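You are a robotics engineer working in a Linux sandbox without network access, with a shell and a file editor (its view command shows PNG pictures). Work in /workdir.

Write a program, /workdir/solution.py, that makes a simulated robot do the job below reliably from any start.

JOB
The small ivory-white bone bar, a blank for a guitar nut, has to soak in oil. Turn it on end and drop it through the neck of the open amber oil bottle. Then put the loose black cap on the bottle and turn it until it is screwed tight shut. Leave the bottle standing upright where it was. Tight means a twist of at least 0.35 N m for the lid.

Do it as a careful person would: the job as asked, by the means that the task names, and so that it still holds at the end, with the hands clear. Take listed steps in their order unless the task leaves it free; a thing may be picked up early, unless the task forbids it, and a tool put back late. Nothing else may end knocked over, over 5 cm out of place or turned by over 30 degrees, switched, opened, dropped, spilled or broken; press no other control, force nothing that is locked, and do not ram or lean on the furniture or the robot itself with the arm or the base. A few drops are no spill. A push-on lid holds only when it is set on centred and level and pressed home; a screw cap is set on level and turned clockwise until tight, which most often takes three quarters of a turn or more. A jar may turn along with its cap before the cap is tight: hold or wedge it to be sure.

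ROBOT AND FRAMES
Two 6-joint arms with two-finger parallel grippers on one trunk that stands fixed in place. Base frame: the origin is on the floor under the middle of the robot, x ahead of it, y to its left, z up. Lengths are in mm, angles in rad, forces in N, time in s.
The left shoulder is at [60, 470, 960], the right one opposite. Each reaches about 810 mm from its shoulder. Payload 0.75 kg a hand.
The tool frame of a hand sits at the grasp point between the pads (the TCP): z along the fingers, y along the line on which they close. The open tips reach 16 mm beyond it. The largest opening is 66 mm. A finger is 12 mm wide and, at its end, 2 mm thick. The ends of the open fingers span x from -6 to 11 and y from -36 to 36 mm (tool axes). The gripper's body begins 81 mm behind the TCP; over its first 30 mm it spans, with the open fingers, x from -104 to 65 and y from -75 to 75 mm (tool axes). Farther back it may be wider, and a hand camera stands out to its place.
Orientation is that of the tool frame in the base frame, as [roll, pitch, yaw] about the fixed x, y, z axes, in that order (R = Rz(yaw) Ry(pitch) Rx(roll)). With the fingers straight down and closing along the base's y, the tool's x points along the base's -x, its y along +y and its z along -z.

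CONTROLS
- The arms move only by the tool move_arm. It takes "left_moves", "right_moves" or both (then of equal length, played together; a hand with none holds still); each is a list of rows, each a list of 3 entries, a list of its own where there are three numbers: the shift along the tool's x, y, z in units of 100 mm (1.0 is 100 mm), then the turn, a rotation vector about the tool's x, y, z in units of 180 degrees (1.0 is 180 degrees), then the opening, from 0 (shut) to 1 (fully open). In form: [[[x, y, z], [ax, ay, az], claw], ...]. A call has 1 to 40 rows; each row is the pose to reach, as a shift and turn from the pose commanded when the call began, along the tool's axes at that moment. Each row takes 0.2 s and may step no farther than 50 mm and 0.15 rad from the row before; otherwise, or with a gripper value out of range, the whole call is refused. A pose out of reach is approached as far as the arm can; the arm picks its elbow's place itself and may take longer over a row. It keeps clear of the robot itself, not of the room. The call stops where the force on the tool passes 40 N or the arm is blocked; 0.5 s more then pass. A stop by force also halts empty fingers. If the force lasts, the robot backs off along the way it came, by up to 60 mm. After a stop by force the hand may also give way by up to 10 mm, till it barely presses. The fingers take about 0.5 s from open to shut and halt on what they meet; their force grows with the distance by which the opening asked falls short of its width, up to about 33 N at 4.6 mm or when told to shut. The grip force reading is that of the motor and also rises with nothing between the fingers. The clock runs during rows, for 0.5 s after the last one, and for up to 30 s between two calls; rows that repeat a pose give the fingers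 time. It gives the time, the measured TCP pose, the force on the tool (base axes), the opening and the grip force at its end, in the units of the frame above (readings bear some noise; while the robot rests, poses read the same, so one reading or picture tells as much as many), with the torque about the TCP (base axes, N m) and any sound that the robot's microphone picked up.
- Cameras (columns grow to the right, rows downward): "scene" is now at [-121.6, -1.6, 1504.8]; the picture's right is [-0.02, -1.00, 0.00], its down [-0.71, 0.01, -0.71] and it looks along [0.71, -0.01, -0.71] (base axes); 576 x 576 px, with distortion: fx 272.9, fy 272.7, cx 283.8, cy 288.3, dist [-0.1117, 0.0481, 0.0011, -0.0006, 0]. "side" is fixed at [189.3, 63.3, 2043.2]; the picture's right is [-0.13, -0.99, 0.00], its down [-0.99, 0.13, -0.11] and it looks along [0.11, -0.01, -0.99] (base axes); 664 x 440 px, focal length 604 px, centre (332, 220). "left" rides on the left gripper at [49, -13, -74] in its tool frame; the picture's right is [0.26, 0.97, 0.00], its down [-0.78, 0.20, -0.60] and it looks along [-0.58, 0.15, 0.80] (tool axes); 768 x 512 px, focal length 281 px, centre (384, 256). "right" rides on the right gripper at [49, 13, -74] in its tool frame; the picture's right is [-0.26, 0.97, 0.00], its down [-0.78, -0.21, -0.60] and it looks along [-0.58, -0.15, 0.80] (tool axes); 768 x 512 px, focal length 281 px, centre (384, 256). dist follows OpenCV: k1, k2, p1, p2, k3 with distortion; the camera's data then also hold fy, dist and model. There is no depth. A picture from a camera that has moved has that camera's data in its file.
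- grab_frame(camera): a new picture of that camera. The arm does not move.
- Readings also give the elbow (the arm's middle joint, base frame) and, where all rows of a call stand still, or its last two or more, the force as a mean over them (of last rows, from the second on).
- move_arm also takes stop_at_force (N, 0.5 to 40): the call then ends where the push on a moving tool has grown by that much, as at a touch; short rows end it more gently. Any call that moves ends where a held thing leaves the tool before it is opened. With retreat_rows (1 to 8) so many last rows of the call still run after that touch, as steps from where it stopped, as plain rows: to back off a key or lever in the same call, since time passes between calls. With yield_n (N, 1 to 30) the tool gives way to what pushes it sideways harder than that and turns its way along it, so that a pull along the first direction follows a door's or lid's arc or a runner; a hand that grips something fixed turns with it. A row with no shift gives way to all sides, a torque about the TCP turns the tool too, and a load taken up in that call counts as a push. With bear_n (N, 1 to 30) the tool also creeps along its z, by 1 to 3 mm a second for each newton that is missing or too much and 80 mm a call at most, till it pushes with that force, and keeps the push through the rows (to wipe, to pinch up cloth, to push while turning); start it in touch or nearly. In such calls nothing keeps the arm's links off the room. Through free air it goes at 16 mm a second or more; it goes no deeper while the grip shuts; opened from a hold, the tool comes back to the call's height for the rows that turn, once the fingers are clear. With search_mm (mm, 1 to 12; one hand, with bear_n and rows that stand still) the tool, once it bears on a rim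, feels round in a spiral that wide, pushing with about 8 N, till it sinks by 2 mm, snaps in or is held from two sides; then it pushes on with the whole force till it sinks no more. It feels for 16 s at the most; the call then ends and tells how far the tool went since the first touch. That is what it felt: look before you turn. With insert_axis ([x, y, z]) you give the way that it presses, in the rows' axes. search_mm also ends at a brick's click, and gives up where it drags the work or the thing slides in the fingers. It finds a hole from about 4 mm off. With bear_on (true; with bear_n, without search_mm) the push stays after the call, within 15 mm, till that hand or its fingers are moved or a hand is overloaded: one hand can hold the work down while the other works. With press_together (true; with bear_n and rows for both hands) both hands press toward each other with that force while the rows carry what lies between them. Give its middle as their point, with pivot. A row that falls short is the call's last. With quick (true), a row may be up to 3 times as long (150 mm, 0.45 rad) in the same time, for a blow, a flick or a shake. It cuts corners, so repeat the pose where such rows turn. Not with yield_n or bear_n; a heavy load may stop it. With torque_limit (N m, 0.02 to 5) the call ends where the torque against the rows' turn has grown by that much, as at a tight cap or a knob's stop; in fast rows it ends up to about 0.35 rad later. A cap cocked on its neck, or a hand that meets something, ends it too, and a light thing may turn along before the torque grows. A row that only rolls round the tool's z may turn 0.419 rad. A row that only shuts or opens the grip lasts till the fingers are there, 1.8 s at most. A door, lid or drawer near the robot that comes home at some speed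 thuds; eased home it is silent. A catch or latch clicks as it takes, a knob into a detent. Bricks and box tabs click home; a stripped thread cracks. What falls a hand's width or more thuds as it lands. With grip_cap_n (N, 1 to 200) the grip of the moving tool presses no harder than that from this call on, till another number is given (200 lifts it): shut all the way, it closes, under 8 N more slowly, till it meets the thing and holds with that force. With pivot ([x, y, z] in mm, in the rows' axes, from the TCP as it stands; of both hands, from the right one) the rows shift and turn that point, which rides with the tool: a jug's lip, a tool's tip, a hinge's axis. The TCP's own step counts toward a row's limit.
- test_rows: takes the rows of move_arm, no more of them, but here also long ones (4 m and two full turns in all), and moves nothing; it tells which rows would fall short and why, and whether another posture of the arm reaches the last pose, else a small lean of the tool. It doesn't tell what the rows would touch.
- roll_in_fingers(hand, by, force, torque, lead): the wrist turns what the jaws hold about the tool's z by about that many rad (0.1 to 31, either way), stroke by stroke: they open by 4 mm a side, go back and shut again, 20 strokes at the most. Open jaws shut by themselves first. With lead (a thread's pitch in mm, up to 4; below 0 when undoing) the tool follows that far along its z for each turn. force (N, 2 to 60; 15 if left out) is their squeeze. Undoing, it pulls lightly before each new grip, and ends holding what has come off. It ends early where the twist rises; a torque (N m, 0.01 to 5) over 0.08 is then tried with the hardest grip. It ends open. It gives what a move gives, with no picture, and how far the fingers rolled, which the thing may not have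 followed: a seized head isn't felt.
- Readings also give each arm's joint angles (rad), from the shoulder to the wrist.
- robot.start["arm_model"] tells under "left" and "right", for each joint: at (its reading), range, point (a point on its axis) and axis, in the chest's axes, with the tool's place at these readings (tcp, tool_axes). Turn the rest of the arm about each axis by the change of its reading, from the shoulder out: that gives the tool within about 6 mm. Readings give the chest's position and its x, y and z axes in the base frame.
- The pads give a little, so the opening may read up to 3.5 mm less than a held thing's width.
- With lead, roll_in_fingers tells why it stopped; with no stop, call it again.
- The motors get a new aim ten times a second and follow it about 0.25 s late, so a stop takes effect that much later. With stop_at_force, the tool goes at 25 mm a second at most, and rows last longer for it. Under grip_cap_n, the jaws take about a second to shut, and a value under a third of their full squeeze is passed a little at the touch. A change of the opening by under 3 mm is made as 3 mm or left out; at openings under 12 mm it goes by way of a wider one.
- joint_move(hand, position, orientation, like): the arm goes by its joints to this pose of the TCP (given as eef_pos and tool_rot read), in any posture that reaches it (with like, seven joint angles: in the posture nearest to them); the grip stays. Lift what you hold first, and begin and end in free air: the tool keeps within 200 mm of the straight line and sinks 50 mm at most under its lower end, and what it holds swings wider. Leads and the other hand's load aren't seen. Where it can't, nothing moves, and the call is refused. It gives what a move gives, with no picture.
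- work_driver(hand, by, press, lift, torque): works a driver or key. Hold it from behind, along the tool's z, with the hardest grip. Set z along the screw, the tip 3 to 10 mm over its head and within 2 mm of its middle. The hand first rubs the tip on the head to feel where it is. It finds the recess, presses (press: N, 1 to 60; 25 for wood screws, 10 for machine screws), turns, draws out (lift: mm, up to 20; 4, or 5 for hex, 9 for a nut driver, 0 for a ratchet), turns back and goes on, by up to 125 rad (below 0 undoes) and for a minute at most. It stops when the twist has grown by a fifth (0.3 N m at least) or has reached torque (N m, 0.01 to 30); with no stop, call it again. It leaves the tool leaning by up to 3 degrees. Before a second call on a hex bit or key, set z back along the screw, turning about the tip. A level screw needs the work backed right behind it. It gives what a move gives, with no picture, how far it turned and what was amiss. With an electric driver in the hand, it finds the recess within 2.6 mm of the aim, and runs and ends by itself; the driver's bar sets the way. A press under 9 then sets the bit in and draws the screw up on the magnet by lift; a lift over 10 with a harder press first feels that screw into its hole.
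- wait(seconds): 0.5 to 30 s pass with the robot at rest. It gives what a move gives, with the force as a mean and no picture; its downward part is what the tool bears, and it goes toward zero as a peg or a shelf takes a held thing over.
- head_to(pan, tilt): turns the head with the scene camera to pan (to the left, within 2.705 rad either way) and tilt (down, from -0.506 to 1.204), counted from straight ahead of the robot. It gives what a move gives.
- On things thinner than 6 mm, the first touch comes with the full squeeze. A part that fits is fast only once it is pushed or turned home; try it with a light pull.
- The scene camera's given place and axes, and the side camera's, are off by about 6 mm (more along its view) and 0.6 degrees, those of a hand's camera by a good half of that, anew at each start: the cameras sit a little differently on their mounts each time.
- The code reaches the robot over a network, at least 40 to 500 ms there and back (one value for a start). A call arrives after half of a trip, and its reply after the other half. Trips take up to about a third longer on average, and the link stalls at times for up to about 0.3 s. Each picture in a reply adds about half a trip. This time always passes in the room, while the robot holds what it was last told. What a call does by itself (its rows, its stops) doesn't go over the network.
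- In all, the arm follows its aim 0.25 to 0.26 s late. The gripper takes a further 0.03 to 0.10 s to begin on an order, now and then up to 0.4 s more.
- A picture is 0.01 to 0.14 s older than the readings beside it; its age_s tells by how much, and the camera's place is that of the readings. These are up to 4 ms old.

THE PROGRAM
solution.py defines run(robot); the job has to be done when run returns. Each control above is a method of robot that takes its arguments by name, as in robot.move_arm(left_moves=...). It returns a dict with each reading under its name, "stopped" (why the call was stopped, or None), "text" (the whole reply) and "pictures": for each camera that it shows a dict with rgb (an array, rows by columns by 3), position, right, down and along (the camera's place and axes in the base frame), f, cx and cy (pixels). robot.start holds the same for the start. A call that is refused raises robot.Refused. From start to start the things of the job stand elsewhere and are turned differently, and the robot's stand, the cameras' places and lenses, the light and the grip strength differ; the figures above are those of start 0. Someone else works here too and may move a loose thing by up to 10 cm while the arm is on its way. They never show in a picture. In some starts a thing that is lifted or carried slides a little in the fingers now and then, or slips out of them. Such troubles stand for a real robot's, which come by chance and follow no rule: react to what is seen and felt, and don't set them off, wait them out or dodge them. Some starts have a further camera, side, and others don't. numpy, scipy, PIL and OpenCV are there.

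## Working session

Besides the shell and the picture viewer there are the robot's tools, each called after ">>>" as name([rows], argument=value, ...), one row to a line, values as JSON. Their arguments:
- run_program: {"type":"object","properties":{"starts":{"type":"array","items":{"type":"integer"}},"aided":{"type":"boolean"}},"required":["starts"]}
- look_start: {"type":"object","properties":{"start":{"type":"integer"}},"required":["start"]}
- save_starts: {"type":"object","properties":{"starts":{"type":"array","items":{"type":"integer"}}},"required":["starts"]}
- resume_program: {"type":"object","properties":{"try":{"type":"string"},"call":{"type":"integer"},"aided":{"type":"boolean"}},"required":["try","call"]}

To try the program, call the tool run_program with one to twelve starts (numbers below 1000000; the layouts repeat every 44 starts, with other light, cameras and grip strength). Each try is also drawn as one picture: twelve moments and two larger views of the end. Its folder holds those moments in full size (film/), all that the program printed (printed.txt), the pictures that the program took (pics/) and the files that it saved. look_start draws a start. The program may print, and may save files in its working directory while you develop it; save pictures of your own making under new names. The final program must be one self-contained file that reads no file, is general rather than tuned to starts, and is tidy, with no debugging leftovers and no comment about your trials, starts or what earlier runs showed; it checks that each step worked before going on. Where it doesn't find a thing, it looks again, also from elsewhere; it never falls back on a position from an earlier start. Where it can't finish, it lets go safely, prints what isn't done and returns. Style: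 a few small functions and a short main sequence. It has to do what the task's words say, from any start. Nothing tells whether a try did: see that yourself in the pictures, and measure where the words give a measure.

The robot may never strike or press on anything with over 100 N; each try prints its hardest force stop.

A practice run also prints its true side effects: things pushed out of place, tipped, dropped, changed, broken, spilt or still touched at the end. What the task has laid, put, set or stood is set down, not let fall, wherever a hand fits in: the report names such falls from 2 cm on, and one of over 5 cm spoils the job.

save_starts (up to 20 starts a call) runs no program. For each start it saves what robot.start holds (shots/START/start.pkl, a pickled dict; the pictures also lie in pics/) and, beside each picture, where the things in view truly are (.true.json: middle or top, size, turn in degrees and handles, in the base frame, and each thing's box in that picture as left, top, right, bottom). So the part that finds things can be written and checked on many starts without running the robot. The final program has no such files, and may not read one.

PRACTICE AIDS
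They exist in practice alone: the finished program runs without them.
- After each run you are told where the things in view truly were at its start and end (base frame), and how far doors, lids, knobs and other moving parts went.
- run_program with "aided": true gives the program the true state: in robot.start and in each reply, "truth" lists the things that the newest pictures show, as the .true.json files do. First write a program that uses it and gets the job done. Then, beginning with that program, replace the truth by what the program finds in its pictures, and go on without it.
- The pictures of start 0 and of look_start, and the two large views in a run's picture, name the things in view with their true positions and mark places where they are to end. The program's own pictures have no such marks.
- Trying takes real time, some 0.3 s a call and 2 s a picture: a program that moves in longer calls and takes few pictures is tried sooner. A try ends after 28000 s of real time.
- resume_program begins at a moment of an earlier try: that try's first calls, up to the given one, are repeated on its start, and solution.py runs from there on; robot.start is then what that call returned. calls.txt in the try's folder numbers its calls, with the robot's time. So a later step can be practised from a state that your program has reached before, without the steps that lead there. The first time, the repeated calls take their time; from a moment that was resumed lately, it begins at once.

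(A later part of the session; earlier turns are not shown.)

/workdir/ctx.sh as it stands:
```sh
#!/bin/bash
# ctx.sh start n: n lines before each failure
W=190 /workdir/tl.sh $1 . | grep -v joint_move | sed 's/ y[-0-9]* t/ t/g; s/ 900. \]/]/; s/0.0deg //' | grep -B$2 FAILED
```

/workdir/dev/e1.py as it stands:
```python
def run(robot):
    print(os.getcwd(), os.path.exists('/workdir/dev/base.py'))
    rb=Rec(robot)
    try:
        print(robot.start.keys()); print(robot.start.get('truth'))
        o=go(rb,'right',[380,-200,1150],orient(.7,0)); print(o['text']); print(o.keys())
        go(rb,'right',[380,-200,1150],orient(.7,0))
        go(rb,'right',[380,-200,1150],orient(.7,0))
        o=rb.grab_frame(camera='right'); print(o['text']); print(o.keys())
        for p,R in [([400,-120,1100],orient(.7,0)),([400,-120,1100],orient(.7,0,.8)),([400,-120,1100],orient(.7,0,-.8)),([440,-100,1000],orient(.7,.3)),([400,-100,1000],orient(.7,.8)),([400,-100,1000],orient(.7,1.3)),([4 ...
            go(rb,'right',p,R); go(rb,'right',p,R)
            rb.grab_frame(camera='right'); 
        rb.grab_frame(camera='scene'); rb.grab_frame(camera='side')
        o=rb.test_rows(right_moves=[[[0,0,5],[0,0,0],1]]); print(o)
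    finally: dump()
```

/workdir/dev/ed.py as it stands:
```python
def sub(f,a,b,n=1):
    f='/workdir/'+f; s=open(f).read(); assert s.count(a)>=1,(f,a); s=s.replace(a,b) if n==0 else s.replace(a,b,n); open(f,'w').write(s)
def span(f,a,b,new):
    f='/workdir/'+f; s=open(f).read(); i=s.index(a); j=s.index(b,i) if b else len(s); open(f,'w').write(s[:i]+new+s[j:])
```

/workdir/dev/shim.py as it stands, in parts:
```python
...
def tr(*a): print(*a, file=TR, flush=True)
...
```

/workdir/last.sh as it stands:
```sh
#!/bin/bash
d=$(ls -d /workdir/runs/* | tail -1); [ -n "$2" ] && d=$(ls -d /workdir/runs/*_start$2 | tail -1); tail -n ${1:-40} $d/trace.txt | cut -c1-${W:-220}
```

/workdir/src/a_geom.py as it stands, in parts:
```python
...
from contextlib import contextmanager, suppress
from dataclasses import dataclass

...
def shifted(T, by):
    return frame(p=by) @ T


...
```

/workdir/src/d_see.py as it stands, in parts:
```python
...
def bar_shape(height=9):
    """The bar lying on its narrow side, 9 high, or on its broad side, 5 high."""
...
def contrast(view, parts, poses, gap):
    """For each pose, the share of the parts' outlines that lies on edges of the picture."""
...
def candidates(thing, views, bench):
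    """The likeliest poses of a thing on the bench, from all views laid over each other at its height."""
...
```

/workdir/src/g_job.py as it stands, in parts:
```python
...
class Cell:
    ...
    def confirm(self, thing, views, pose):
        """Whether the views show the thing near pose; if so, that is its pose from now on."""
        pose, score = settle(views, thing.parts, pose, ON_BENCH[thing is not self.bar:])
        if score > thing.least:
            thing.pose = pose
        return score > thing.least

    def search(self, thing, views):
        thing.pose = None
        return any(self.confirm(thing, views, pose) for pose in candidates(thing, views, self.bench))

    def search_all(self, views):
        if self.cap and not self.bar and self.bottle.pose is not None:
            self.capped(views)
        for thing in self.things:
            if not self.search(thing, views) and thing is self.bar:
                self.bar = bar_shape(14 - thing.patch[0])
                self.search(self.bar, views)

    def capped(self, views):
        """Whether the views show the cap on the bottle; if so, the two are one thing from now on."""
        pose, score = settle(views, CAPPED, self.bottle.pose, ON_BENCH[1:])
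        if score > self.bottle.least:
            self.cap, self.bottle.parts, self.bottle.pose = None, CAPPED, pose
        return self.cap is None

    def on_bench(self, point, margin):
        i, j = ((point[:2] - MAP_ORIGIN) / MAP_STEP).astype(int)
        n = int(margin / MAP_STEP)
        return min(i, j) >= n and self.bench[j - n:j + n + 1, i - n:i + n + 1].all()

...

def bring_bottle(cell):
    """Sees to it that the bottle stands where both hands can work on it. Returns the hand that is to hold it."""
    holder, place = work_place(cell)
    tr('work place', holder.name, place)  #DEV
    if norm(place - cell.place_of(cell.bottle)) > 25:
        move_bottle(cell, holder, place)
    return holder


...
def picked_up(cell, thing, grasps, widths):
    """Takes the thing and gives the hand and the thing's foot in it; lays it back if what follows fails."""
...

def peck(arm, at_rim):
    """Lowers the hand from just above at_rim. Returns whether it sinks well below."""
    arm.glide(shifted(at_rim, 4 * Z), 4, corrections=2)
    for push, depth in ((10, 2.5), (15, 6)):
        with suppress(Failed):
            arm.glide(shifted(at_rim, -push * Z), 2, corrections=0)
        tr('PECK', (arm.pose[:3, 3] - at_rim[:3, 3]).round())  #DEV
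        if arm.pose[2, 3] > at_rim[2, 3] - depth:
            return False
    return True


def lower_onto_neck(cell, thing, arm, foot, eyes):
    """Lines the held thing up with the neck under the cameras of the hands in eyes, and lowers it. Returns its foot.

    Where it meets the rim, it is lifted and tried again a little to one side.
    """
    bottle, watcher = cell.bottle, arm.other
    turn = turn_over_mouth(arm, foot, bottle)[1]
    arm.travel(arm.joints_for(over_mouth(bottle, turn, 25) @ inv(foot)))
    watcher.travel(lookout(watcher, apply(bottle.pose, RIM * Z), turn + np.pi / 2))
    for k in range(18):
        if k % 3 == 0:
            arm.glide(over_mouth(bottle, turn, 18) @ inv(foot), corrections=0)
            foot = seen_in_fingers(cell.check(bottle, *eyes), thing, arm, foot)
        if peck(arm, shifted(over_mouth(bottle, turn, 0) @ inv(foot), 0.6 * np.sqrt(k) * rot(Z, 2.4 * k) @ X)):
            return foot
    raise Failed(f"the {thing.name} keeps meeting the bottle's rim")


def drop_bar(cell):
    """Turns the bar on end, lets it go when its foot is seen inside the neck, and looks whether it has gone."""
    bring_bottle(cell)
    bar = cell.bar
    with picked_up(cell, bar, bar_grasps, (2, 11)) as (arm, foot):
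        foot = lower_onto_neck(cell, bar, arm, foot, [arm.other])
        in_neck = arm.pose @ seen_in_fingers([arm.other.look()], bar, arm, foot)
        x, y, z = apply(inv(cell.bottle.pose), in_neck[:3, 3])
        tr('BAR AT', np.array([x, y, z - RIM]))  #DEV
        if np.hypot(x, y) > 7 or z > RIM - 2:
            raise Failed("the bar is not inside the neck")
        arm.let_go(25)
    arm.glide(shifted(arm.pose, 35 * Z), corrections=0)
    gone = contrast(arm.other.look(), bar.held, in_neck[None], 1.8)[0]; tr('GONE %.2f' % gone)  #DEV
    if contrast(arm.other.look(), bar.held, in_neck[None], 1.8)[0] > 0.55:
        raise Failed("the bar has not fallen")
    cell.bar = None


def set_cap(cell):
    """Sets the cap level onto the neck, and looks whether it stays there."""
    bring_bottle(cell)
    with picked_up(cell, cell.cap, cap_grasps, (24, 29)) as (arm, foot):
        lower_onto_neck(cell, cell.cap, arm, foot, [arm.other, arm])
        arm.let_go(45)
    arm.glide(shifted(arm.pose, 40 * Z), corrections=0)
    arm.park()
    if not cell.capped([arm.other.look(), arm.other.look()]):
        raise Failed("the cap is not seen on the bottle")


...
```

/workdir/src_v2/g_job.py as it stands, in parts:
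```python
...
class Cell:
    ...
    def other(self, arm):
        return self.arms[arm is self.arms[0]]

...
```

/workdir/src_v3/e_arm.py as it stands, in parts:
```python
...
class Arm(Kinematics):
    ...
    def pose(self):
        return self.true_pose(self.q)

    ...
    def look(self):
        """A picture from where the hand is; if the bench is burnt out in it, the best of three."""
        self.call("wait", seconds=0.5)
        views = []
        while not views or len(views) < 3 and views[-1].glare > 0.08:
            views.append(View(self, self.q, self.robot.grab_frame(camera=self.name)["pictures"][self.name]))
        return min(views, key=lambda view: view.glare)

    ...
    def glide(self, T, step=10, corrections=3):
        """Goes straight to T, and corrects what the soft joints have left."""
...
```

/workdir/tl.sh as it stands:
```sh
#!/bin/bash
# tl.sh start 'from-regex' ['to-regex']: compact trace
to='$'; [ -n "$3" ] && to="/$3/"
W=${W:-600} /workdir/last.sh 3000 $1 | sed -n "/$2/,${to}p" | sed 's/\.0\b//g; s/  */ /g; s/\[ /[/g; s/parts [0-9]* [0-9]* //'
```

View /workdir/pics/m.png

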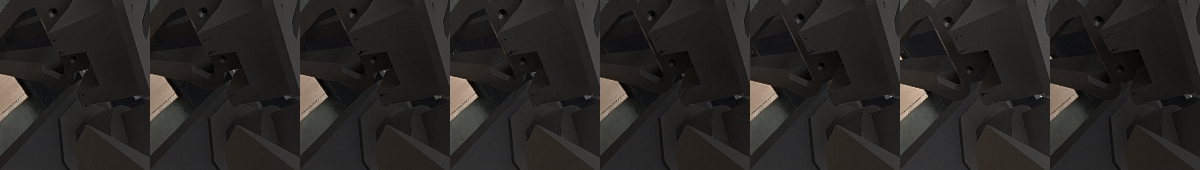

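>>> resume_program(try="027_start8", call=197, aided=true)

```text
start 8: the program ran to its end; ended at 437 s after 15 calls; force stops 0; side effects: oil bottle was pushed out of place; picture: runs/029_start8/film.png
truly, at the start (base frame, mm): bone nut blank middle [301.0, -27.0, 904.0], turned -36.0 degrees; fretboard oil bottle middle [413.0, 139.0, 964.0], turned 170.0 degrees; mahogany offcut middle [310.0, 488.0, 933.0], turned -135.0 degrees; blue pencil middle [446.0, 407.0, 906.0], turned -162.0 degrees; inner handscrew handle middle [495.0, 457.0, 927.0], turned to -0.0 degrees (shut 0.0, open 360.0); spiral notepad middle [491.0, 515.0, 905.0], turned -156.0 degrees; loose ebony fretboard middle [481.0, 602.0, 912.0], turned -177.0 degrees; fret spacing card middle [399.0, 298.0, 902.0], turned -152.0 degrees; blue masking tape roll middle [551.0, 372.0, 971.0], turned -90.0 degrees; wooden handscrew clamp middle [533.0, 414.0, 925.0], turned -153.0 degrees; green bench mat middle [466.0, 617.0, 901.0], turned -90.0 degrees; small glue bottle middle [492.0, 644.0, 911.0], turned -178.0 degrees; handscrew jaw middle [569.0, 376.0, 925.0], turned to -0.0 degrees (shut -12.0, open 38.0); guitar neck middle [344.0, 786.0, 976.0], turned 18.0 degrees; outer handscrew handle middle [577.0, 295.0, 926.0], turned to -0.0 degrees (shut 0.0, open 360.0); black eraser middle [583.0, 654.0, 914.0], turned -84.0 degrees
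truly, at the end (base frame, mm): bone nut blank middle [299.0, -165.0, 926.0], turned -12.0 degrees; fretboard oil bottle middle [299.0, -166.0, 964.0], turned 144.0 degrees; lid middle [299.0, -166.0, 1026.0], turned -116.0 degrees; blue bar clamp handle middle [241.0, -92.0, 747.0], turned to -0.0 degrees (shut 0.0, open 360.0); blue bar clamp jaw middle [240.0, -35.0, 734.0], slid to 0.0 (shut 0.0, open 420.0); blue bar clamp pad middle [241.0, 4.0, 747.0], slid to -0.0 (shut 0.0, open 25.0); fret spacing card middle [399.0, 298.0, 902.0], turned -152.0 degrees; blue bar clamp middle [240.0, 90.0, 734.0], turned -90.0 degrees
truly, parts that move: inner handscrew handle turns from 0 (shut) to 360 (open) degrees: -0 at the start, -0 to -0 on the way, -0 at the end; handscrew jaw turns from -12 (shut) to 38 (open) degrees: -0 at the start, -0 to -0 on the way, -0 at the end; outer handscrew handle turns from 0 (shut) to 360 (open) degrees: -0 at the start, -0 to -0 on the way, -0 at the end; blue bar clamp pad slides from 0 (shut) to 25 (open) mm: -0 at the start, -0 to -0 on the way, -0 at the end; blue bar clamp jaw slides from 0 (shut) to 420 (open) mm: 0 at the start, 0 to 0 on the way, 0 at the end; blue bar clamp handle turns from 0 (shut) to 360 (open) degrees: -0 at the start, -0 to -0 on the way, -0 at the end
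resumed blank [299.0, -166.0, 926.0] y-20.0 t90 bottle [299.0, -166.0, 964.0] y144.0 t0 lid [299.0, -166.0, 1030.0] y-116.0 t1
waited blank [299.0, -166.0, 926.0] y-20.0 t90 bottle [299.0, -166.0, 964.0] y144.0 t0 lid [299.0, -166.0, 1029.0] y-116.0 t1
27 blank [298.0, -165.0, 926.0] y-66.0 t90 bottle [299.0, -166.0, 964.0] y144.0 t0 lid [299.0, -166.0, 1027.0] y-116.0 t0
30 blank [299.0, -165.0, 926.0] y-12.0 t90 bottle [299.0, -166.0, 964.0] y144.0 t0 lid [299.0, -166.0, 1026.0] y-116.0 t0
33 blank [299.0, -165.0, 926.0] y-12.0 t90 bottle [299.0, -166.0, 964.0] y144.0 t0 lid [299.0, -166.0, 1026.0] y-116.0 t0
39 blank [299.0, -165.0, 926.0] y-12.0 t90 bottle [299.0, -166.0, 964.0] y144.0 t0 lid [299.0, -166.0, 1026.0] y-116.0 t0
45 blank [299.0, -165.0, 926.0] y-12.0 t90 bottle [299.0, -166.0, 964.0] y144.0 t0 lid [299.0, -166.0, 1026.0] y-116.0 t0
end blank [299.0, -165.0, 926.0] y-12.0 t90 bottle [299.0, -166.0, 964.0] y144.0 t0 lid [299.0, -166.0, 1026.0] y-116.0 t0
```

```bash
cd /workdir; cat > /tmp/e.py <<'E'
import sys; sys.path.insert(0,'/workdir/dev')
from ed import *
span('src/g_job.py','    def search(self','    def on_bench(self','''    def search(self, thing, views):
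        """Whether the views show the thing, where it was last seen or anywhere else on the bench."""
        last, thing.pose = [] if thing.pose is None else [thing.pose], None
        return any(self.confirm(thing, views, pose) for pose in itertools.chain(last, candidates(thing, views, self.bench)))

    def find_capped(self, views):
        """Whether the views show the bottle with its cap on; if so, the two are one thing from now on."""
        capped = replace(self.bottle, parts=CAPPED)
        if self.search(capped, views):
            self.bottle, self.cap = capped, None
        return self.cap is None

    def search_all(self, views):
        if self.cap and not self.bar:
            self.find_capped(views)
        for thing in self.things:
            if not self.search(thing, views) and thing is self.bar:
                self.bar = bar_shape(14 - thing.patch[0])
                self.search(self.bar, views)

''')
sub('src/a_geom.py','import dataclass','import dataclass, replace')
span('src/g_job.py','def peck','def lower_onto_neck','''def peck(arm, at_rim):
    """Lowers the hand from just above at_rim. Returns whether it sinks below."""
    arm.glide(shifted(at_rim, 4 * Z), 4, corrections=2)
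    with suppress(Failed):
        arm.glide(shifted(at_rim, -10 * Z), 2, corrections=0)
    tr('PECK', (arm.pose[:3, 3] - at_rim[:3, 3]).round())  #DEV
    return arm.pose[2, 3] < at_rim[2, 3] - 4.5


''')
sub('src/g_job.py','''arm, foot, [arm.other])
''','''arm, foot, [arm.other])
        arm.glide(shifted(arm.pose, -6 * Z), 2, corrections=0)
''')
sub('src/g_job.py','''    bring_bottle(cell)
    with picked_up(cell, cell.cap''','''    if cell.cap is None:
        return
    bring_bottle(cell)
    with picked_up(cell, cell.cap''')
sub('src/g_job.py','cell.capped([arm.other.look(), arm.other.look()])','cell.find_capped([arm.other.look()])')
sub('src/g_job.py','''    gone = contrast(arm.other.look(), bar.held, in_neck[None], 1.8)[0]; tr('GONE %.2f' % gone)  #DEV
''','')
E
python3 /tmp/e.py; ./mk.sh c; ./ctx.sh 9 8; ./ctx.sh 6 4
```

```text
pick bar left pitch 10
#111(4) 220s l travel [454. 222. 967.] q[0.5 0.3 1.5 0.1 1.2 -0.4] err [1.4 -1.2 8.8]
 truth #113 blank [458, 213, 904] t0 bottle [297, -150, 964] t0 lid [460, -70, 908] t0
 settle [113] [460.1 213.3] moved [-0.7 0.2 0. ] 0.3deg score 0.99
#115(2) 224s l glide [452. 223.6 927.8] err [0.6 0.6 0.6] 0.5deg wd461 F[3. -1. 7.]
#116(1) 225s l glide [452. 223.6 917.8] err [0.4 -0.1 0.2] 0.4deg wd457 F[4. -2. 7.]
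#117(1) 232s l grip 0 -> 0 17.2N
#118(1) 233s l grip 0 -> 0 17.3N
FAILED the bar is not in the fingers
 truth #119 blank [380, 101, 904] t0 bottle [318, 153, 964] t0 lid [460, -170, 908] t0
 settle [119] [375.6 5.] moved [-0.1 1.2 0. ] 3.9deg score 0.06
 truth #121 blank [380, 101, 904] t0 bottle [318, 153, 964] t0 lid [460, -170, 908] t0
 settle [121] [378. 3.8] moved [2.2 -0. 0. ] 4.8deg score 0.06
FAILED the bar is no longer where it was
```

```bash
cd /workdir; ./tl.sh 9 'FAILED' | grep -m2 'truth.*blank'
```

```text
 truth #129 blank [400, 177, 904] y149 t0 bottle [297, -150, 964] y75 t0 lid [460, -70, 908] y-90 t0
 truth #133 blank [400, 177, 904] y149 t0 bottle [297, -150, 964] y75 t0 lid [460, -70, 908] y-90 t0
```

>>> run_program(starts=[10,11,13,14,15,16,17,19,21,22], aided=true)

```text
start 10: the program ran to its end; ended at 568 s after 280 calls; force stops 0; side effects: none; picture: runs/030_start10/film.png
truly, at the start (base frame, mm): bone nut blank middle [587.0, 156.0, 904.0], turned 127.0 degrees; fretboard oil bottle middle [580.0, -119.0, 964.0], turned 150.0 degrees; mahogany offcut middle [310.0, 488.0, 933.0], turned -135.0 degrees; blue pencil middle [446.0, 407.0, 906.0], turned -162.0 degrees; inner handscrew handle middle [495.0, 457.0, 927.0], turned to -0.0 degrees (shut 0.0, open 360.0); spiral notepad middle [491.0, 515.0, 905.0], turned -156.0 degrees; fret spacing card middle [399.0, 298.0, 902.0], turned -152.0 degrees; loose ebony fretboard middle [481.0, 602.0, 912.0], turned -177.0 degrees; blue masking tape roll middle [551.0, 372.0, 971.0], turned -90.0 degrees; wooden handscrew clamp middle [533.0, 414.0, 925.0], turned -153.0 degrees; green bench mat middle [466.0, 617.0, 901.0], turned -90.0 degrees; small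 glue bottle middle [492.0, 644.0, 911.0], turned -178.0 degrees; handscrew jaw middle [569.0, 376.0, 925.0], turned to -0.0 degrees (shut -12.0, open 38.0); guitar neck middle [344.0, 786.0, 976.0], turned 18.0 degrees; outer handscrew handle middle [577.0, 295.0, 926.0], turned to -0.0 degrees (shut 0.0, open 360.0); black eraser middle [583.0, 654.0, 914.0], turned -84.0 degrees
truly, at the end (base frame, mm): bone nut blank middle [579.0, -109.0, 926.0], turned 87.0 degrees; fretboard oil bottle middle [583.0, -107.0, 964.0], turned 154.0 degrees; mahogany offcut middle [310.0, 488.0, 933.0], turned -135.0 degrees; blue pencil middle [446.0, 407.0, 906.0], turned -162.0 degrees; inner handscrew handle middle [495.0, 457.0, 927.0], turned to -0.0 degrees (shut 0.0, open 360.0); spiral notepad middle [491.0, 515.0, 905.0], turned -156.0 degrees; fret spacing card middle [399.0, 298.0, 902.0], turned -152.0 degrees; loose ebony fretboard middle [481.0, 602.0, 912.0], turned -177.0 degrees; blue masking tape roll middle [551.0, 372.0, 971.0], turned -90.0 degrees; wooden handscrew clamp middle [533.0, 414.0, 925.0], turned -153.0 degrees; green bench mat middle [466.0, 617.0, 901.0], turned -90.0 degrees; small glue bottle middle [492.0, 644.0, 911.0], turned -178.0 degrees; handscrew jaw middle [569.0, 376.0, 925.0], turned to -0.0 degrees (shut -12.0, open 38.0); guitar neck middle [344.0, 786.0, 976.0], turned 18.0 degrees; outer handscrew handle middle [577.0, 295.0, 926.0], turned to -0.0 degrees (shut 0.0, open 360.0); black eraser middle [583.0, 654.0, 914.0], turned -84.0 degrees
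truly, parts that move: inner handscrew handle turns from 0 (shut) to 360 (open) degrees: -0 at the start, -0 to -0 on the way, -0 at the end; handscrew jaw turns from -12 (shut) to 38 (open) degrees: -0 at the start, -0 to -0 on the way, -0 at the end; outer handscrew handle turns from 0 (shut) to 360 (open) degrees: -0 at the start, -0 to -0 on the way, -0 at the end; blue bar clamp pad slides from 0 (shut) to 25 (open) mm: -0 at the start, -0 to -0 on the way, -0 at the end; blue bar clamp jaw slides from 0 (shut) to 420 (open) mm: 0 at the start, 0 to 0 on the way, 0 at the end; blue bar clamp handle turns from 0 (shut) to 360 (open) degrees: -0 at the start, -0 to -0 on the way, -0 at the end; grey bar clamp pad slides from 0 (shut) to 25 (open) mm: 0 at the start, 0 to 0 on the way, 0 at the end
Done.

start 11: the program ran to its end; ended at 662 s after 295 calls; force stops 0; side effects: none; picture: runs/030_start11/film.png
truly, at the start (base frame, mm): bone nut blank middle [302.0, 86.0, 904.0], turned -152.0 degrees; fretboard oil bottle middle [506.0, 101.0, 964.0], turned 92.0 degrees; mahogany offcut middle [310.0, 438.0, 933.0], turned -135.0 degrees; loose ebony fretboard middle [481.0, 552.0, 912.0], turned -177.0 degrees; inner handscrew handle middle [495.0, 407.0, 927.0], turned to -0.0 degrees (shut 0.0, open 360.0); blue pencil middle [446.0, 357.0, 906.0], turned -162.0 degrees; spiral notepad middle [491.0, 465.0, 905.0], turned -156.0 degrees; green bench mat middle [466.0, 567.0, 901.0], turned -90.0 degrees; guitar neck middle [344.0, 736.0, 976.0], turned 18.0 degrees; wooden handscrew clamp middle [533.0, 364.0, 925.0], turned -153.0 degrees; small glue bottle middle [492.0, 594.0, 911.0], turned -178.0 degrees; blue masking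 tape roll middle [551.0, 322.0, 971.0], turned -90.0 degrees; fret spacing card middle [399.0, 248.0, 902.0], turned -152.0 degrees; handscrew jaw middle [569.0, 326.0, 925.0], turned to -0.0 degrees (shut -12.0, open 38.0); black eraser middle [583.0, 604.0, 914.0], turned -84.0 degrees; try square middle [586.0, 558.0, 911.0], turned -73.0 degrees
truly, at the end (base frame, mm): bone nut blank middle [511.0, 103.0, 926.0], turned 48.0 degrees; fretboard oil bottle middle [508.0, 97.0, 964.0], turned 100.0 degrees; mahogany offcut middle [310.0, 438.0, 933.0], turned -135.0 degrees; loose ebony fretboard middle [481.0, 552.0, 912.0], turned -177.0 degrees; inner handscrew handle middle [495.0, 407.0, 927.0], turned to -0.0 degrees (shut 0.0, open 360.0); blue pencil middle [446.0, 357.0, 906.0], turned -162.0 degrees; spiral notepad middle [491.0, 465.0, 905.0], turned -156.0 degrees; green bench mat middle [466.0, 567.0, 901.0], turned -90.0 degrees; guitar neck middle [344.0, 736.0, 976.0], turned 18.0 degrees; wooden handscrew clamp middle [533.0, 364.0, 925.0], turned -153.0 degrees; small glue bottle middle [492.0, 594.0, 911.0], turned -178.0 degrees; blue masking tape roll middle [551.0, 322.0, 971.0], turned -90.0 degrees; fret spacing card middle [399.0, 248.0, 902.0], turned -152.0 degrees; handscrew jaw middle [569.0, 326.0, 925.0], turned to -0.0 degrees (shut -12.0, open 38.0); black eraser middle [583.0, 604.0, 914.0], turned -84.0 degrees; try square middle [586.0, 558.0, 911.0], turned -73.0 degrees
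truly, parts that move: inner handscrew handle turns from 0 (shut) to 360 (open) degrees: -0 at the start, -0 to -0 on the way, -0 at the end; handscrew jaw turns from -12 (shut) to 38 (open) degrees: -0 at the start, -0 to -0 on the way, -0 at the end; outer handscrew handle turns from 0 (shut) to 360 (open) degrees: -0 at the start, -0 to -0 on the way, -0 at the end; blue bar clamp pad slides from 0 (shut) to 25 (open) mm: -0 at the start, -0 to -0 on the way, -0 at the end; blue bar clamp jaw slides from 0 (shut) to 420 (open) mm: 0 at the start, 0 to 0 on the way, 0 at the end; blue bar clamp handle turns from 0 (shut) to 360 (open) degrees: -0 at the start, -0 to -0 on the way, -0 at the end
Done.

start 13: the program ran to its end; ended at 610 s after 285 calls; force stops 0; side effects: none; picture: runs/030_start13/film.png
truly, at the start (base frame, mm): bone nut blank middle [563.0, 198.0, 904.0], turned 2.0 degrees; fretboard oil bottle middle [615.0, 119.0, 964.0], turned 119.0 degrees; fret spacing card middle [399.0, 398.0, 902.0], turned -152.0 degrees; lid middle [460.0, -20.0, 908.0], turned -90.0 degrees; blue masking tape roll middle [551.0, 472.0, 971.0], turned -90.0 degrees
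truly, at the end (base frame, mm): bone nut blank middle [612.0, 119.0, 926.0], turned 37.0 degrees; fretboard oil bottle middle [614.0, 119.0, 964.0], turned 120.0 degrees; mahogany offcut middle [310.0, 588.0, 933.0], turned -135.0 degrees; fret spacing card middle [399.0, 398.0, 902.0], turned -152.0 degrees; blue pencil middle [446.0, 507.0, 906.0], turned -162.0 degrees; blue masking tape roll middle [551.0, 472.0, 971.0], turned -90.0 degrees; inner handscrew handle middle [495.0, 557.0, 927.0], turned to -0.0 degrees (shut 0.0, open 360.0); wooden handscrew clamp middle [533.0, 514.0, 925.0], turned -153.0 degrees; spiral notepad middle [491.0, 615.0, 905.0], turned -156.0 degrees; handscrew jaw middle [569.0, 476.0, 925.0], turned to -0.0 degrees (shut -12.0, open 38.0); outer handscrew handle middle [577.0, 395.0, 926.0], turned to -0.0 degrees (shut 0.0, open 360.0); loose ebony fretboard middle [481.0, 702.0, 912.0], turned -177.0 degrees; green bench mat middle [466.0, 717.0, 901.0], turned -90.0 degrees; small glue bottle middle [492.0, 744.0, 911.0], turned -178.0 degrees
truly, parts that move: outer handscrew handle turns from 0 (shut) to 360 (open) degrees: -0 at the start, -0 to -0 on the way, -0 at the end; blue bar clamp pad slides from 0 (shut) to 25 (open) mm: -0 at the start, -0 to -0 on the way, -0 at the end; blue bar clamp jaw slides from 0 (shut) to 420 (open) mm: 0 at the start, 0 to 0 on the way, 0 at the end; handscrew jaw turns from -12 (shut) to 38 (open) degrees: -0 at the start, -0 to -0 on the way, -0 at the end; blue bar clamp handle turns from 0 (shut) to 360 (open) degrees: -0 at the start, -0 to -0 on the way, -0 at the end; inner handscrew handle turns from 0 (shut) to 360 (open) degrees: -0 at the start, -0 to -0 on the way, -0 at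 the end; grey bar clamp handle turns from 0 (shut) to 360 (open) degrees: 0 at the start, 0 to 0 on the way, 0 at the end; grey bar clamp jaw slides from 0 (shut) to 420 (open) mm: 0 at the start, 0 to 0 on the way, 0 at the end
Done.

start 14: the program ran to its end; ended at 563 s after 278 calls; force stops 0; side effects: none; picture: runs/030_start14/film.png
truly, at the start (base frame, mm): bone nut blank middle [424.0, 163.0, 904.0], turned -126.0 degrees; fretboard oil bottle middle [485.0, 22.0, 964.0], turned -167.0 degrees; mahogany offcut middle [310.0, 538.0, 933.0], turned -135.0 degrees; blue pencil middle [446.0, 457.0, 906.0], turned -162.0 degrees; fret spacing card middle [399.0, 348.0, 902.0], turned -152.0 degrees; inner handscrew handle middle [495.0, 507.0, 927.0], turned to -0.0 degrees (shut 0.0, open 360.0); blue masking tape roll middle [551.0, 422.0, 971.0], turned -90.0 degrees; wooden handscrew clamp middle [533.0, 464.0, 925.0], turned -153.0 degrees; spiral notepad middle [491.0, 565.0, 905.0], turned -156.0 degrees; loose ebony fretboard middle [481.0, 652.0, 912.0], turned -177.0 degrees; handscrew jaw middle [569.0, 426.0, 925.0], turned to -0.0 degrees (shut -12.0, open 38.0); green bench mat middle [466.0, 667.0, 901.0], turned -90.0 degrees; outer handscrew handle middle [577.0, 345.0, 926.0], turned to -0.0 degrees (shut 0.0, open 360.0); small glue bottle middle [492.0, 694.0, 911.0], turned -178.0 degrees; guitar neck middle [344.0, 836.0, 976.0], turned 18.0 degrees; black eraser middle [583.0, 704.0, 914.0], turned -84.0 degrees
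truly, at the end (base frame, mm): bone nut blank middle [486.0, 20.0, 926.0], turned 37.0 degrees; fretboard oil bottle middle [488.0, 19.0, 964.0], turned -167.0 degrees; mahogany offcut middle [310.0, 538.0, 933.0], turned -135.0 degrees; blue pencil middle [446.0, 457.0, 906.0], turned -162.0 degrees; fret spacing card middle [399.0, 348.0, 902.0], turned -152.0 degrees; inner handscrew handle middle [495.0, 507.0, 927.0], turned to -0.0 degrees (shut 0.0, open 360.0); blue masking tape roll middle [551.0, 422.0, 971.0], turned -90.0 degrees; wooden handscrew clamp middle [533.0, 464.0, 925.0], turned -153.0 degrees; spiral notepad middle [491.0, 565.0, 905.0], turned -156.0 degrees; loose ebony fretboard middle [481.0, 652.0, 912.0], turned -177.0 degrees; handscrew jaw middle [569.0, 426.0, 925.0], turned to -0.0 degrees (shut -12.0, open 38.0); green bench mat middle [466.0, 667.0, 901.0], turned -90.0 degrees; outer handscrew handle middle [577.0, 345.0, 926.0], turned to -0.0 degrees (shut 0.0, open 360.0); small glue bottle middle [492.0, 694.0, 911.0], turned -178.0 degrees; guitar neck middle [344.0, 836.0, 976.0], turned 18.0 degrees; black eraser middle [583.0, 704.0, 914.0], turned -84.0 degrees
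truly, parts that move: inner handscrew handle turns from 0 (shut) to 360 (open) degrees: -0 at the start, -0 to -0 on the way, -0 at the end; handscrew jaw turns from -12 (shut) to 38 (open) degrees: -0 at the start, -0 to -0 on the way, -0 at the end; outer handscrew handle turns from 0 (shut) to 360 (open) degrees: -0 at the start, -0 to -0 on the way, -0 at the end; blue bar clamp pad slides from 0 (shut) to 25 (open) mm: -0 at the start, -0 to -0 on the way, -0 at the end; blue bar clamp jaw slides from 0 (shut) to 420 (open) mm: 0 at the start, 0 to 0 on the way, 0 at the end; blue bar clamp handle turns from 0 (shut) to 360 (open) degrees: -0 at the start, -0 to -0 on the way, -0 at the end; grey bar clamp handle turns from 0 (shut) to 360 (open) degrees: 0 at the start, 0 to 0 on the way, 0 at the end; grey bar clamp jaw slides from 0 (shut) to 420 (open) mm: 0 at the start, 0 to 0 on the way, 0 at the end
Done.

start 15: the program ran to its end; ended at 538 s after 295 calls; force stops 0; side effects: none; picture: runs/030_start15/film.png
truly, at the start (base frame, mm): bone nut blank middle [363.0, 142.0, 904.0], turned 77.0 degrees; fretboard oil bottle middle [642.0, 188.0, 964.0], turned 76.0 degrees; fret spacing card middle [399.0, 398.0, 902.0], turned -152.0 degrees; lid middle [460.0, -20.0, 908.0], turned -90.0 degrees; blue masking tape roll middle [551.0, 472.0, 971.0], turned -90.0 degrees
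truly, at the end (base frame, mm): bone nut blank middle [635.0, 182.0, 926.0], turned 169.0 degrees; fretboard oil bottle middle [645.0, 182.0, 964.0], turned 68.0 degrees; mahogany offcut middle [310.0, 588.0, 933.0], turned -135.0 degrees; fret spacing card middle [399.0, 398.0, 902.0], turned -152.0 degrees; blue pencil middle [446.0, 507.0, 906.0], turned -162.0 degrees; inner handscrew handle middle [495.0, 557.0, 927.0], turned to -0.0 degrees (shut 0.0, open 360.0); blue masking tape roll middle [551.0, 472.0, 971.0], turned -90.0 degrees; wooden handscrew clamp middle [533.0, 514.0, 925.0], turned -153.0 degrees; spiral notepad middle [491.0, 615.0, 905.0], turned -156.0 degrees; handscrew jaw middle [569.0, 476.0, 925.0], turned to -0.0 degrees (shut -12.0, open 38.0); outer handscrew handle middle [577.0, 395.0, 926.0], turned to -0.0 degrees (shut 0.0, open 360.0); loose ebony fretboard middle [481.0, 702.0, 912.0], turned -177.0 degrees; green bench mat middle [466.0, 717.0, 901.0], turned -90.0 degrees; small glue bottle middle [492.0, 744.0, 911.0], turned -178.0 degrees
truly, parts that move: outer handscrew handle turns from 0 (shut) to 360 (open) degrees: -0 at the start, -0 to -0 on the way, -0 at the end; blue bar clamp pad slides from 0 (shut) to 25 (open) mm: -0 at the start, -0 to -0 on the way, -0 at the end; blue bar clamp jaw slides from 0 (shut) to 420 (open) mm: 0 at the start, 0 to 0 on the way, 0 at the end; handscrew jaw turns from -12 (shut) to 38 (open) degrees: -0 at the start, -0 to -0 on the way, -0 at the end; blue bar clamp handle turns from 0 (shut) to 360 (open) degrees: -0 at the start, -0 to -0 on the way, -0 at the end; inner handscrew handle turns from 0 (shut) to 360 (open) degrees: -0 at the start, -0 to -0 on the way, -0 at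 the end
Done.

start 16: the program ran to its end; ended at 801 s after 379 calls; force stops 0; side effects: none; picture: runs/030_start16/film.png
truly, at the start (base frame, mm): bone nut blank middle [482.0, 61.0, 904.0], turned 122.0 degrees; fretboard oil bottle middle [420.0, 52.0, 964.0], turned -133.0 degrees; mahogany offcut middle [410.0, 488.0, 933.0], turned -135.0 degrees; blue pencil middle [546.0, 407.0, 906.0], turned -162.0 degrees; fret spacing card middle [499.0, 298.0, 902.0], turned -152.0 degrees; inner handscrew handle middle [595.0, 457.0, 927.0], turned to -0.0 degrees (shut 0.0, open 360.0); loose ebony fretboard middle [581.0, 602.0, 912.0], turned -177.0 degrees; spiral notepad middle [591.0, 515.0, 905.0], turned -156.0 degrees; green bench mat middle [566.0, 617.0, 901.0], turned -90.0 degrees; wooden handscrew clamp middle [633.0, 414.0, 925.0], turned -153.0 degrees; blue masking tape roll middle [651.0, 372.0, 971.0], turned -90.0 degrees; guitar neck middle [444.0, 786.0, 976.0], turned 18.0 degrees; small glue bottle middle [592.0, 644.0, 911.0], turned -178.0 degrees; handscrew jaw middle [669.0, 376.0, 925.0], turned to -0.0 degrees (shut -12.0, open 38.0)
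truly, at the end (base frame, mm): bone nut blank middle [418.0, 43.0, 926.0], turned 67.0 degrees; fretboard oil bottle middle [422.0, 51.0, 964.0], turned -141.0 degrees; mahogany offcut middle [410.0, 488.0, 933.0], turned -135.0 degrees; blue pencil middle [546.0, 407.0, 906.0], turned -162.0 degrees; fret spacing card middle [499.0, 298.0, 902.0], turned -152.0 degrees; inner handscrew handle middle [595.0, 457.0, 927.0], turned to -0.0 degrees (shut 0.0, open 360.0); loose ebony fretboard middle [581.0, 602.0, 912.0], turned -177.0 degrees; spiral notepad middle [591.0, 515.0, 905.0], turned -156.0 degrees; green bench mat middle [566.0, 617.0, 901.0], turned -90.0 degrees; wooden handscrew clamp middle [633.0, 414.0, 925.0], turned -153.0 degrees; blue masking tape roll middle [651.0, 372.0, 971.0], turned -90.0 degrees; guitar neck middle [444.0, 786.0, 976.0], turned 18.0 degrees; small glue bottle middle [592.0, 644.0, 911.0], turned -178.0 degrees; handscrew jaw middle [669.0, 376.0, 925.0], turned to -0.0 degrees (shut -12.0, open 38.0)
truly, parts that move: inner handscrew handle turns from 0 (shut) to 360 (open) degrees: -0 at the start, -0 to -0 on the way, -0 at the end; handscrew jaw turns from -12 (shut) to 38 (open) degrees: -0 at the start, -0 to -0 on the way, -0 at the end; outer handscrew handle turns from 0 (shut) to 360 (open) degrees: -0 at the start, -0 to -0 on the way, -0 at the end; blue bar clamp pad slides from 0 (shut) to 25 (open) mm: -0 at the start, -0 to -0 on the way, -0 at the end; blue bar clamp jaw slides from 0 (shut) to 420 (open) mm: 0 at the start, 0 to 0 on the way, 0 at the end; blue bar clamp handle turns from 0 (shut) to 360 (open) degrees: -0 at the start, -0 to -0 on the way, -0 at the end; grey bar clamp pad slides from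 0 (shut) to 25 (open) mm: 0 at the start, 0 to 0 on the way, 0 at the end; grey bar clamp jaw slides from 0 (shut) to 420 (open) mm: 0 at the start, 0 to 0 on the way, 0 at the end
Could not drop the bar into the bottle: the bar is no longer where it was.
Done.

start 17: the program ran to its end; ended at 567 s after 294 calls; force stops 0; side effects: none; picture: runs/030_start17/film.png
truly, at the start (base frame, mm): bone nut blank middle [528.0, -48.0, 904.0], turned 41.0 degrees; fretboard oil bottle middle [628.0, 132.0, 964.0], turned -45.0 degrees; mahogany offcut middle [310.0, 488.0, 933.0], turned -135.0 degrees; blue pencil middle [446.0, 407.0, 906.0], turned -162.0 degrees; inner handscrew handle middle [495.0, 457.0, 927.0], turned to -0.0 degrees (shut 0.0, open 360.0); spiral notepad middle [491.0, 515.0, 905.0], turned -156.0 degrees; fret spacing card middle [399.0, 298.0, 902.0], turned -152.0 degrees; loose ebony fretboard middle [481.0, 602.0, 912.0], turned -177.0 degrees; blue masking tape roll middle [551.0, 372.0, 971.0], turned -90.0 degrees; wooden handscrew clamp middle [533.0, 414.0, 925.0], turned -153.0 degrees; green bench mat middle [466.0, 617.0, 901.0], turned -90.0 degrees; small glue bottle middle [492.0, 644.0, 911.0], turned -178.0 degrees; handscrew jaw middle [569.0, 376.0, 925.0], turned to -0.0 degrees (shut -12.0, open 38.0); guitar neck middle [344.0, 786.0, 976.0], turned 18.0 degrees; outer handscrew handle middle [577.0, 295.0, 926.0], turned to -0.0 degrees (shut 0.0, open 360.0); black eraser middle [583.0, 654.0, 914.0], turned -84.0 degrees
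truly, at the end (base frame, mm): bone nut blank middle [629.0, 129.0, 926.0], turned 116.0 degrees; fretboard oil bottle middle [629.0, 129.0, 964.0], turned -45.0 degrees; mahogany offcut middle [310.0, 488.0, 933.0], turned -135.0 degrees; blue pencil middle [446.0, 407.0, 906.0], turned -162.0 degrees; inner handscrew handle middle [495.0, 457.0, 927.0], turned to -0.0 degrees (shut 0.0, open 360.0); spiral notepad middle [491.0, 515.0, 905.0], turned -156.0 degrees; fret spacing card middle [399.0, 298.0, 902.0], turned -152.0 degrees; loose ebony fretboard middle [481.0, 602.0, 912.0], turned -177.0 degrees; blue masking tape roll middle [551.0, 372.0, 971.0], turned -90.0 degrees; wooden handscrew clamp middle [533.0, 414.0, 925.0], turned -153.0 degrees; green bench mat middle [466.0, 617.0, 901.0], turned -90.0 degrees; small glue bottle middle [492.0, 644.0, 911.0], turned -178.0 degrees; handscrew jaw middle [569.0, 376.0, 925.0], turned to -0.0 degrees (shut -12.0, open 38.0); guitar neck middle [344.0, 786.0, 976.0], turned 18.0 degrees; outer handscrew handle middle [577.0, 295.0, 926.0], turned to -0.0 degrees (shut 0.0, open 360.0); black eraser middle [583.0, 654.0, 914.0], turned -84.0 degrees
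truly, parts that move: inner handscrew handle turns from 0 (shut) to 360 (open) degrees: -0 at the start, -0 to -0 on the way, -0 at the end; handscrew jaw turns from -12 (shut) to 38 (open) degrees: -0 at the start, -0 to -0 on the way, -0 at the end; outer handscrew handle turns from 0 (shut) to 360 (open) degrees: -0 at the start, -0 to -0 on the way, -0 at the end; blue bar clamp pad slides from 0 (shut) to 25 (open) mm: -0 at the start, -0 to -0 on the way, -0 at the end; blue bar clamp jaw slides from 0 (shut) to 420 (open) mm: 0 at the start, 0 to 0 on the way, 0 at the end; blue bar clamp handle turns from 0 (shut) to 360 (open) degrees: -0 at the start, -0 to -0 on the way, -0 at the end
Done.

start 19: the program ran to its end; ended at 634 s after 346 calls; force stops 0; side effects: none; picture: runs/030_start19/film.png
truly, at the start (base frame, mm): bone nut blank middle [388.0, 227.0, 904.0], turned 107.0 degrees; fretboard oil bottle middle [518.0, 33.0, 964.0], turned 67.0 degrees; mahogany offcut middle [310.0, 588.0, 933.0], turned -135.0 degrees; fret spacing card middle [399.0, 398.0, 902.0], turned -152.0 degrees; blue pencil middle [446.0, 507.0, 906.0], turned -162.0 degrees; blue masking tape roll middle [551.0, 472.0, 971.0], turned -90.0 degrees; inner handscrew handle middle [495.0, 557.0, 927.0], turned to -0.0 degrees (shut 0.0, open 360.0); wooden handscrew clamp middle [533.0, 514.0, 925.0], turned -153.0 degrees; spiral notepad middle [491.0, 615.0, 905.0], turned -156.0 degrees; handscrew jaw middle [569.0, 476.0, 925.0], turned to -0.0 degrees (shut -12.0, open 38.0); outer handscrew handle middle [577.0, 395.0, 926.0], turned to -0.0 degrees (shut 0.0, open 360.0); loose ebony fretboard middle [481.0, 702.0, 912.0], turned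 -177.0 degrees; green bench mat middle [466.0, 717.0, 901.0], turned -90.0 degrees; small glue bottle middle [492.0, 744.0, 911.0], turned -178.0 degrees
truly, at the end (base frame, mm): bone nut blank middle [515.0, 37.0, 917.0], turned -16.0 degrees; fretboard oil bottle middle [515.0, 36.0, 964.0], turned 59.0 degrees; mahogany offcut middle [310.0, 588.0, 933.0], turned -135.0 degrees; fret spacing card middle [399.0, 398.0, 902.0], turned -152.0 degrees; blue pencil middle [446.0, 507.0, 906.0], turned -162.0 degrees; blue masking tape roll middle [551.0, 472.0, 971.0], turned -90.0 degrees; inner handscrew handle middle [495.0, 557.0, 927.0], turned to -0.0 degrees (shut 0.0, open 360.0); wooden handscrew clamp middle [533.0, 514.0, 925.0], turned -153.0 degrees; spiral notepad middle [491.0, 615.0, 905.0], turned -156.0 degrees; handscrew jaw middle [569.0, 476.0, 925.0], turned to -0.0 degrees (shut -12.0, open 38.0); outer handscrew handle middle [577.0, 395.0, 926.0], turned to -0.0 degrees (shut 0.0, open 360.0); loose ebony fretboard middle [481.0, 702.0, 912.0], turned -177.0 degrees; green bench mat middle [466.0, 717.0, 901.0], turned -90.0 degrees; small glue bottle middle [492.0, 744.0, 911.0], turned -178.0 degrees
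truly, parts that move: inner handscrew handle turns from 0 (shut) to 360 (open) degrees: -0 at the start, -0 to -0 on the way, -0 at the end; handscrew jaw turns from -12 (shut) to 38 (open) degrees: -0 at the start, -0 to -0 on the way, -0 at the end; outer handscrew handle turns from 0 (shut) to 360 (open) degrees: -0 at the start, -0 to -0 on the way, -0 at the end; blue bar clamp pad slides from 0 (shut) to 25 (open) mm: -0 at the start, -0 to -0 on the way, -0 at the end; blue bar clamp jaw slides from 0 (shut) to 420 (open) mm: 0 at the start, 0 to 0 on the way, 0 at the end; blue bar clamp handle turns from 0 (shut) to 360 (open) degrees: -0 at the start, -0 to -0 on the way, -0 at the end; grey bar clamp handle turns from 0 (shut) to 360 (open) degrees: 0 at the start, 0 to 0 on the way, 0 at the end; grey bar clamp jaw slides from 0 (shut) to 420 (open) mm: 0 at the start, 0 to 0 on the way, 0 at the end
Could not put the cap on: the cap is not seen on the bottle.
Done.

start 21: the program ran to its end; ended at 667 s after 282 calls; force stops 0; side effects: none; picture: runs/030_start21/film.png
truly, at the start (base frame, mm): bone nut blank middle [371.0, 44.0, 904.0], turned 109.0 degrees; fretboard oil bottle middle [519.0, 7.0, 964.0], turned -143.0 degrees; mahogany offcut middle [360.0, 538.0, 933.0], turned -135.0 degrees; fret spacing card middle [449.0, 348.0, 902.0], turned -152.0 degrees; blue pencil middle [496.0, 457.0, 906.0], turned -162.0 degrees; inner handscrew handle middle [545.0, 507.0, 927.0], turned to -0.0 degrees (shut 0.0, open 360.0); blue masking tape roll middle [601.0, 422.0, 971.0], turned -90.0 degrees; spiral notepad middle [541.0, 565.0, 905.0], turned -156.0 degrees; wooden handscrew clamp middle [583.0, 464.0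, 925.0], turned -153.0 degrees; loose ebony fretboard middle [531.0, 652.0, 912.0], turned -177.0 degrees; green bench mat middle [516.0, 667.0, 901.0], turned -90.0 degrees; handscrew jaw middle [619.0, 426.0, 925.0], turned to -0.0 degrees (shut -12.0, open 38.0); small glue bottle middle [542.0, 694.0, 911.0], turned -178.0 degrees; outer handscrew handle middle [627.0, 345.0, 926.0], turned to -0.0 degrees (shut 0.0, open 360.0); guitar neck middle [394.0, 836.0, 976.0], turned 18.0 degrees
truly, at the end (base frame, mm): bone nut blank middle [522.0, 9.0, 926.0], turned 93.0 degrees; fretboard oil bottle middle [524.0, 9.0, 964.0], turned -162.0 degrees; mahogany offcut middle [360.0, 538.0, 933.0], turned -135.0 degrees; fret spacing card middle [449.0, 348.0, 902.0], turned -152.0 degrees; blue pencil middle [496.0, 457.0, 906.0], turned -162.0 degrees; inner handscrew handle middle [545.0, 507.0, 927.0], turned to -0.0 degrees (shut 0.0, open 360.0); blue masking tape roll middle [601.0, 422.0, 971.0], turned -90.0 degrees; spiral notepad middle [541.0, 565.0, 905.0], turned -156.0 degrees; wooden handscrew clamp middle [583.0, 464.0, 925.0], turned -153.0 degrees; loose ebony fretboard middle [531.0, 652.0, 912.0], turned -177.0 degrees; green bench mat middle [516.0, 667.0, 901.0], turned -90.0 degrees; handscrew jaw middle [619.0, 426.0, 925.0], turned to -0.0 degrees (shut -12.0, open 38.0); small glue bottle middle [542.0, 694.0, 911.0], turned -178.0 degrees; outer handscrew handle middle [627.0, 345.0, 926.0], turned to -0.0 degrees (shut 0.0, open 360.0); guitar neck middle [394.0, 836.0, 976.0], turned 18.0 degrees
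truly, parts that move: inner handscrew handle turns from 0 (shut) to 360 (open) degrees: -0 at the start, -0 to -0 on the way, -0 at the end; handscrew jaw turns from -12 (shut) to 38 (open) degrees: -0 at the start, -0 to -0 on the way, -0 at the end; outer handscrew handle turns from 0 (shut) to 360 (open) degrees: -0 at the start, -0 to -0 on the way, -0 at the end; blue bar clamp pad slides from 0 (shut) to 25 (open) mm: -0 at the start, -0 to -0 on the way, -0 at the end; blue bar clamp jaw slides from 0 (shut) to 420 (open) mm: 0 at the start, 0 to 0 on the way, 0 at the end; blue bar clamp handle turns from 0 (shut) to 360 (open) degrees: -0 at the start, -0 to -0 on the way, -0 at the end; grey bar clamp handle turns from 0 (shut) to 360 (open) degrees: 0 at the start, 0 to 0 on the way, 0 at the end; grey bar clamp jaw slides from 0 (shut) to 420 (open) mm: 0 at the start, 0 to 0 on the way, 0 at the end
Done.

start 22: the program ran to its end; ended at 611 s after 310 calls; force stops 0; side effects: none; picture: runs/030_start22/film.png
truly, at the start (base frame, mm): bone nut blank middle [430.0, 121.0, 904.0], turned -5.0 degrees; fretboard oil bottle middle [372.0, -5.0, 964.0], turned -31.0 degrees; mahogany offcut middle [310.0, 538.0, 933.0], turned -135.0 degrees; blue pencil middle [446.0, 457.0, 906.0], turned -162.0 degrees; fret spacing card middle [399.0, 348.0, 902.0], turned -152.0 degrees; inner handscrew handle middle [495.0, 507.0, 927.0], turned to -0.0 degrees (shut 0.0, open 360.0); blue masking tape roll middle [551.0, 422.0, 971.0], turned -90.0 degrees; wooden handscrew clamp middle [533.0, 464.0, 925.0], turned -153.0 degrees; spiral notepad middle [491.0, 565.0, 905.0], turned -156.0 degrees; loose ebony fretboard middle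 [481.0, 652.0, 912.0], turned -177.0 degrees; handscrew jaw middle [569.0, 426.0, 925.0], turned to -0.0 degrees (shut -12.0, open 38.0); green bench mat middle [466.0, 667.0, 901.0], turned -90.0 degrees; outer handscrew handle middle [577.0, 345.0, 926.0], turned to -0.0 degrees (shut 0.0, open 360.0); small glue bottle middle [492.0, 694.0, 911.0], turned -178.0 degrees; guitar neck middle [344.0, 836.0, 976.0], turned 18.0 degrees; black eraser middle [583.0, 704.0, 914.0], turned -84.0 degrees
truly, at the end (base frame, mm): bone nut blank middle [368.0, -8.0, 926.0], turned -146.0 degrees; fretboard oil bottle middle [373.0, -9.0, 964.0], turned -32.0 degrees; mahogany offcut middle [310.0, 538.0, 933.0], turned -135.0 degrees; blue pencil middle [446.0, 457.0, 906.0], turned -162.0 degrees; fret spacing card middle [399.0, 348.0, 902.0], turned -152.0 degrees; inner handscrew handle middle [495.0, 507.0, 927.0], turned to -0.0 degrees (shut 0.0, open 360.0); blue masking tape roll middle [551.0, 422.0, 971.0], turned -90.0 degrees; wooden handscrew clamp middle [533.0, 464.0, 925.0], turned -153.0 degrees; spiral notepad middle [491.0, 565.0, 905.0], turned -156.0 degrees; loose ebony fretboard middle [481.0, 652.0, 912.0], turned -177.0 degrees; handscrew jaw middle [569.0, 426.0, 925.0], turned to -0.0 degrees (shut -12.0, open 38.0); green bench mat middle [466.0, 667.0, 901.0], turned -90.0 degrees; outer handscrew handle middle [577.0, 345.0, 926.0], turned to -0.0 degrees (shut 0.0, open 360.0); small glue bottle middle [492.0, 694.0, 911.0], turned -178.0 degrees; guitar neck middle [344.0, 836.0, 976.0], turned 18.0 degrees; black eraser middle [583.0, 704.0, 914.0], turned -84.0 degrees
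truly, parts that move: inner handscrew handle turns from 0 (shut) to 360 (open) degrees: -0 at the start, -0 to -0 on the way, -0 at the end; handscrew jaw turns from -12 (shut) to 38 (open) degrees: -0 at the start, -0 to -0 on the way, -0 at the end; outer handscrew handle turns from 0 (shut) to 360 (open) degrees: -0 at the start, -0 to -0 on the way, -0 at the end; blue bar clamp pad slides from 0 (shut) to 25 (open) mm: -0 at the start, -0 to -0 on the way, -0 at the end; blue bar clamp jaw slides from 0 (shut) to 420 (open) mm: 0 at the start, 0 to 0 on the way, 0 at the end; blue bar clamp handle turns from 0 (shut) to 360 (open) degrees: -0 at the start, -0 to -0 on the way, -0 at the end; grey bar clamp handle turns from 0 (shut) to 360 (open) degrees: 0 at the start, 0 to 0 on the way, 0 at the end
Done.
```

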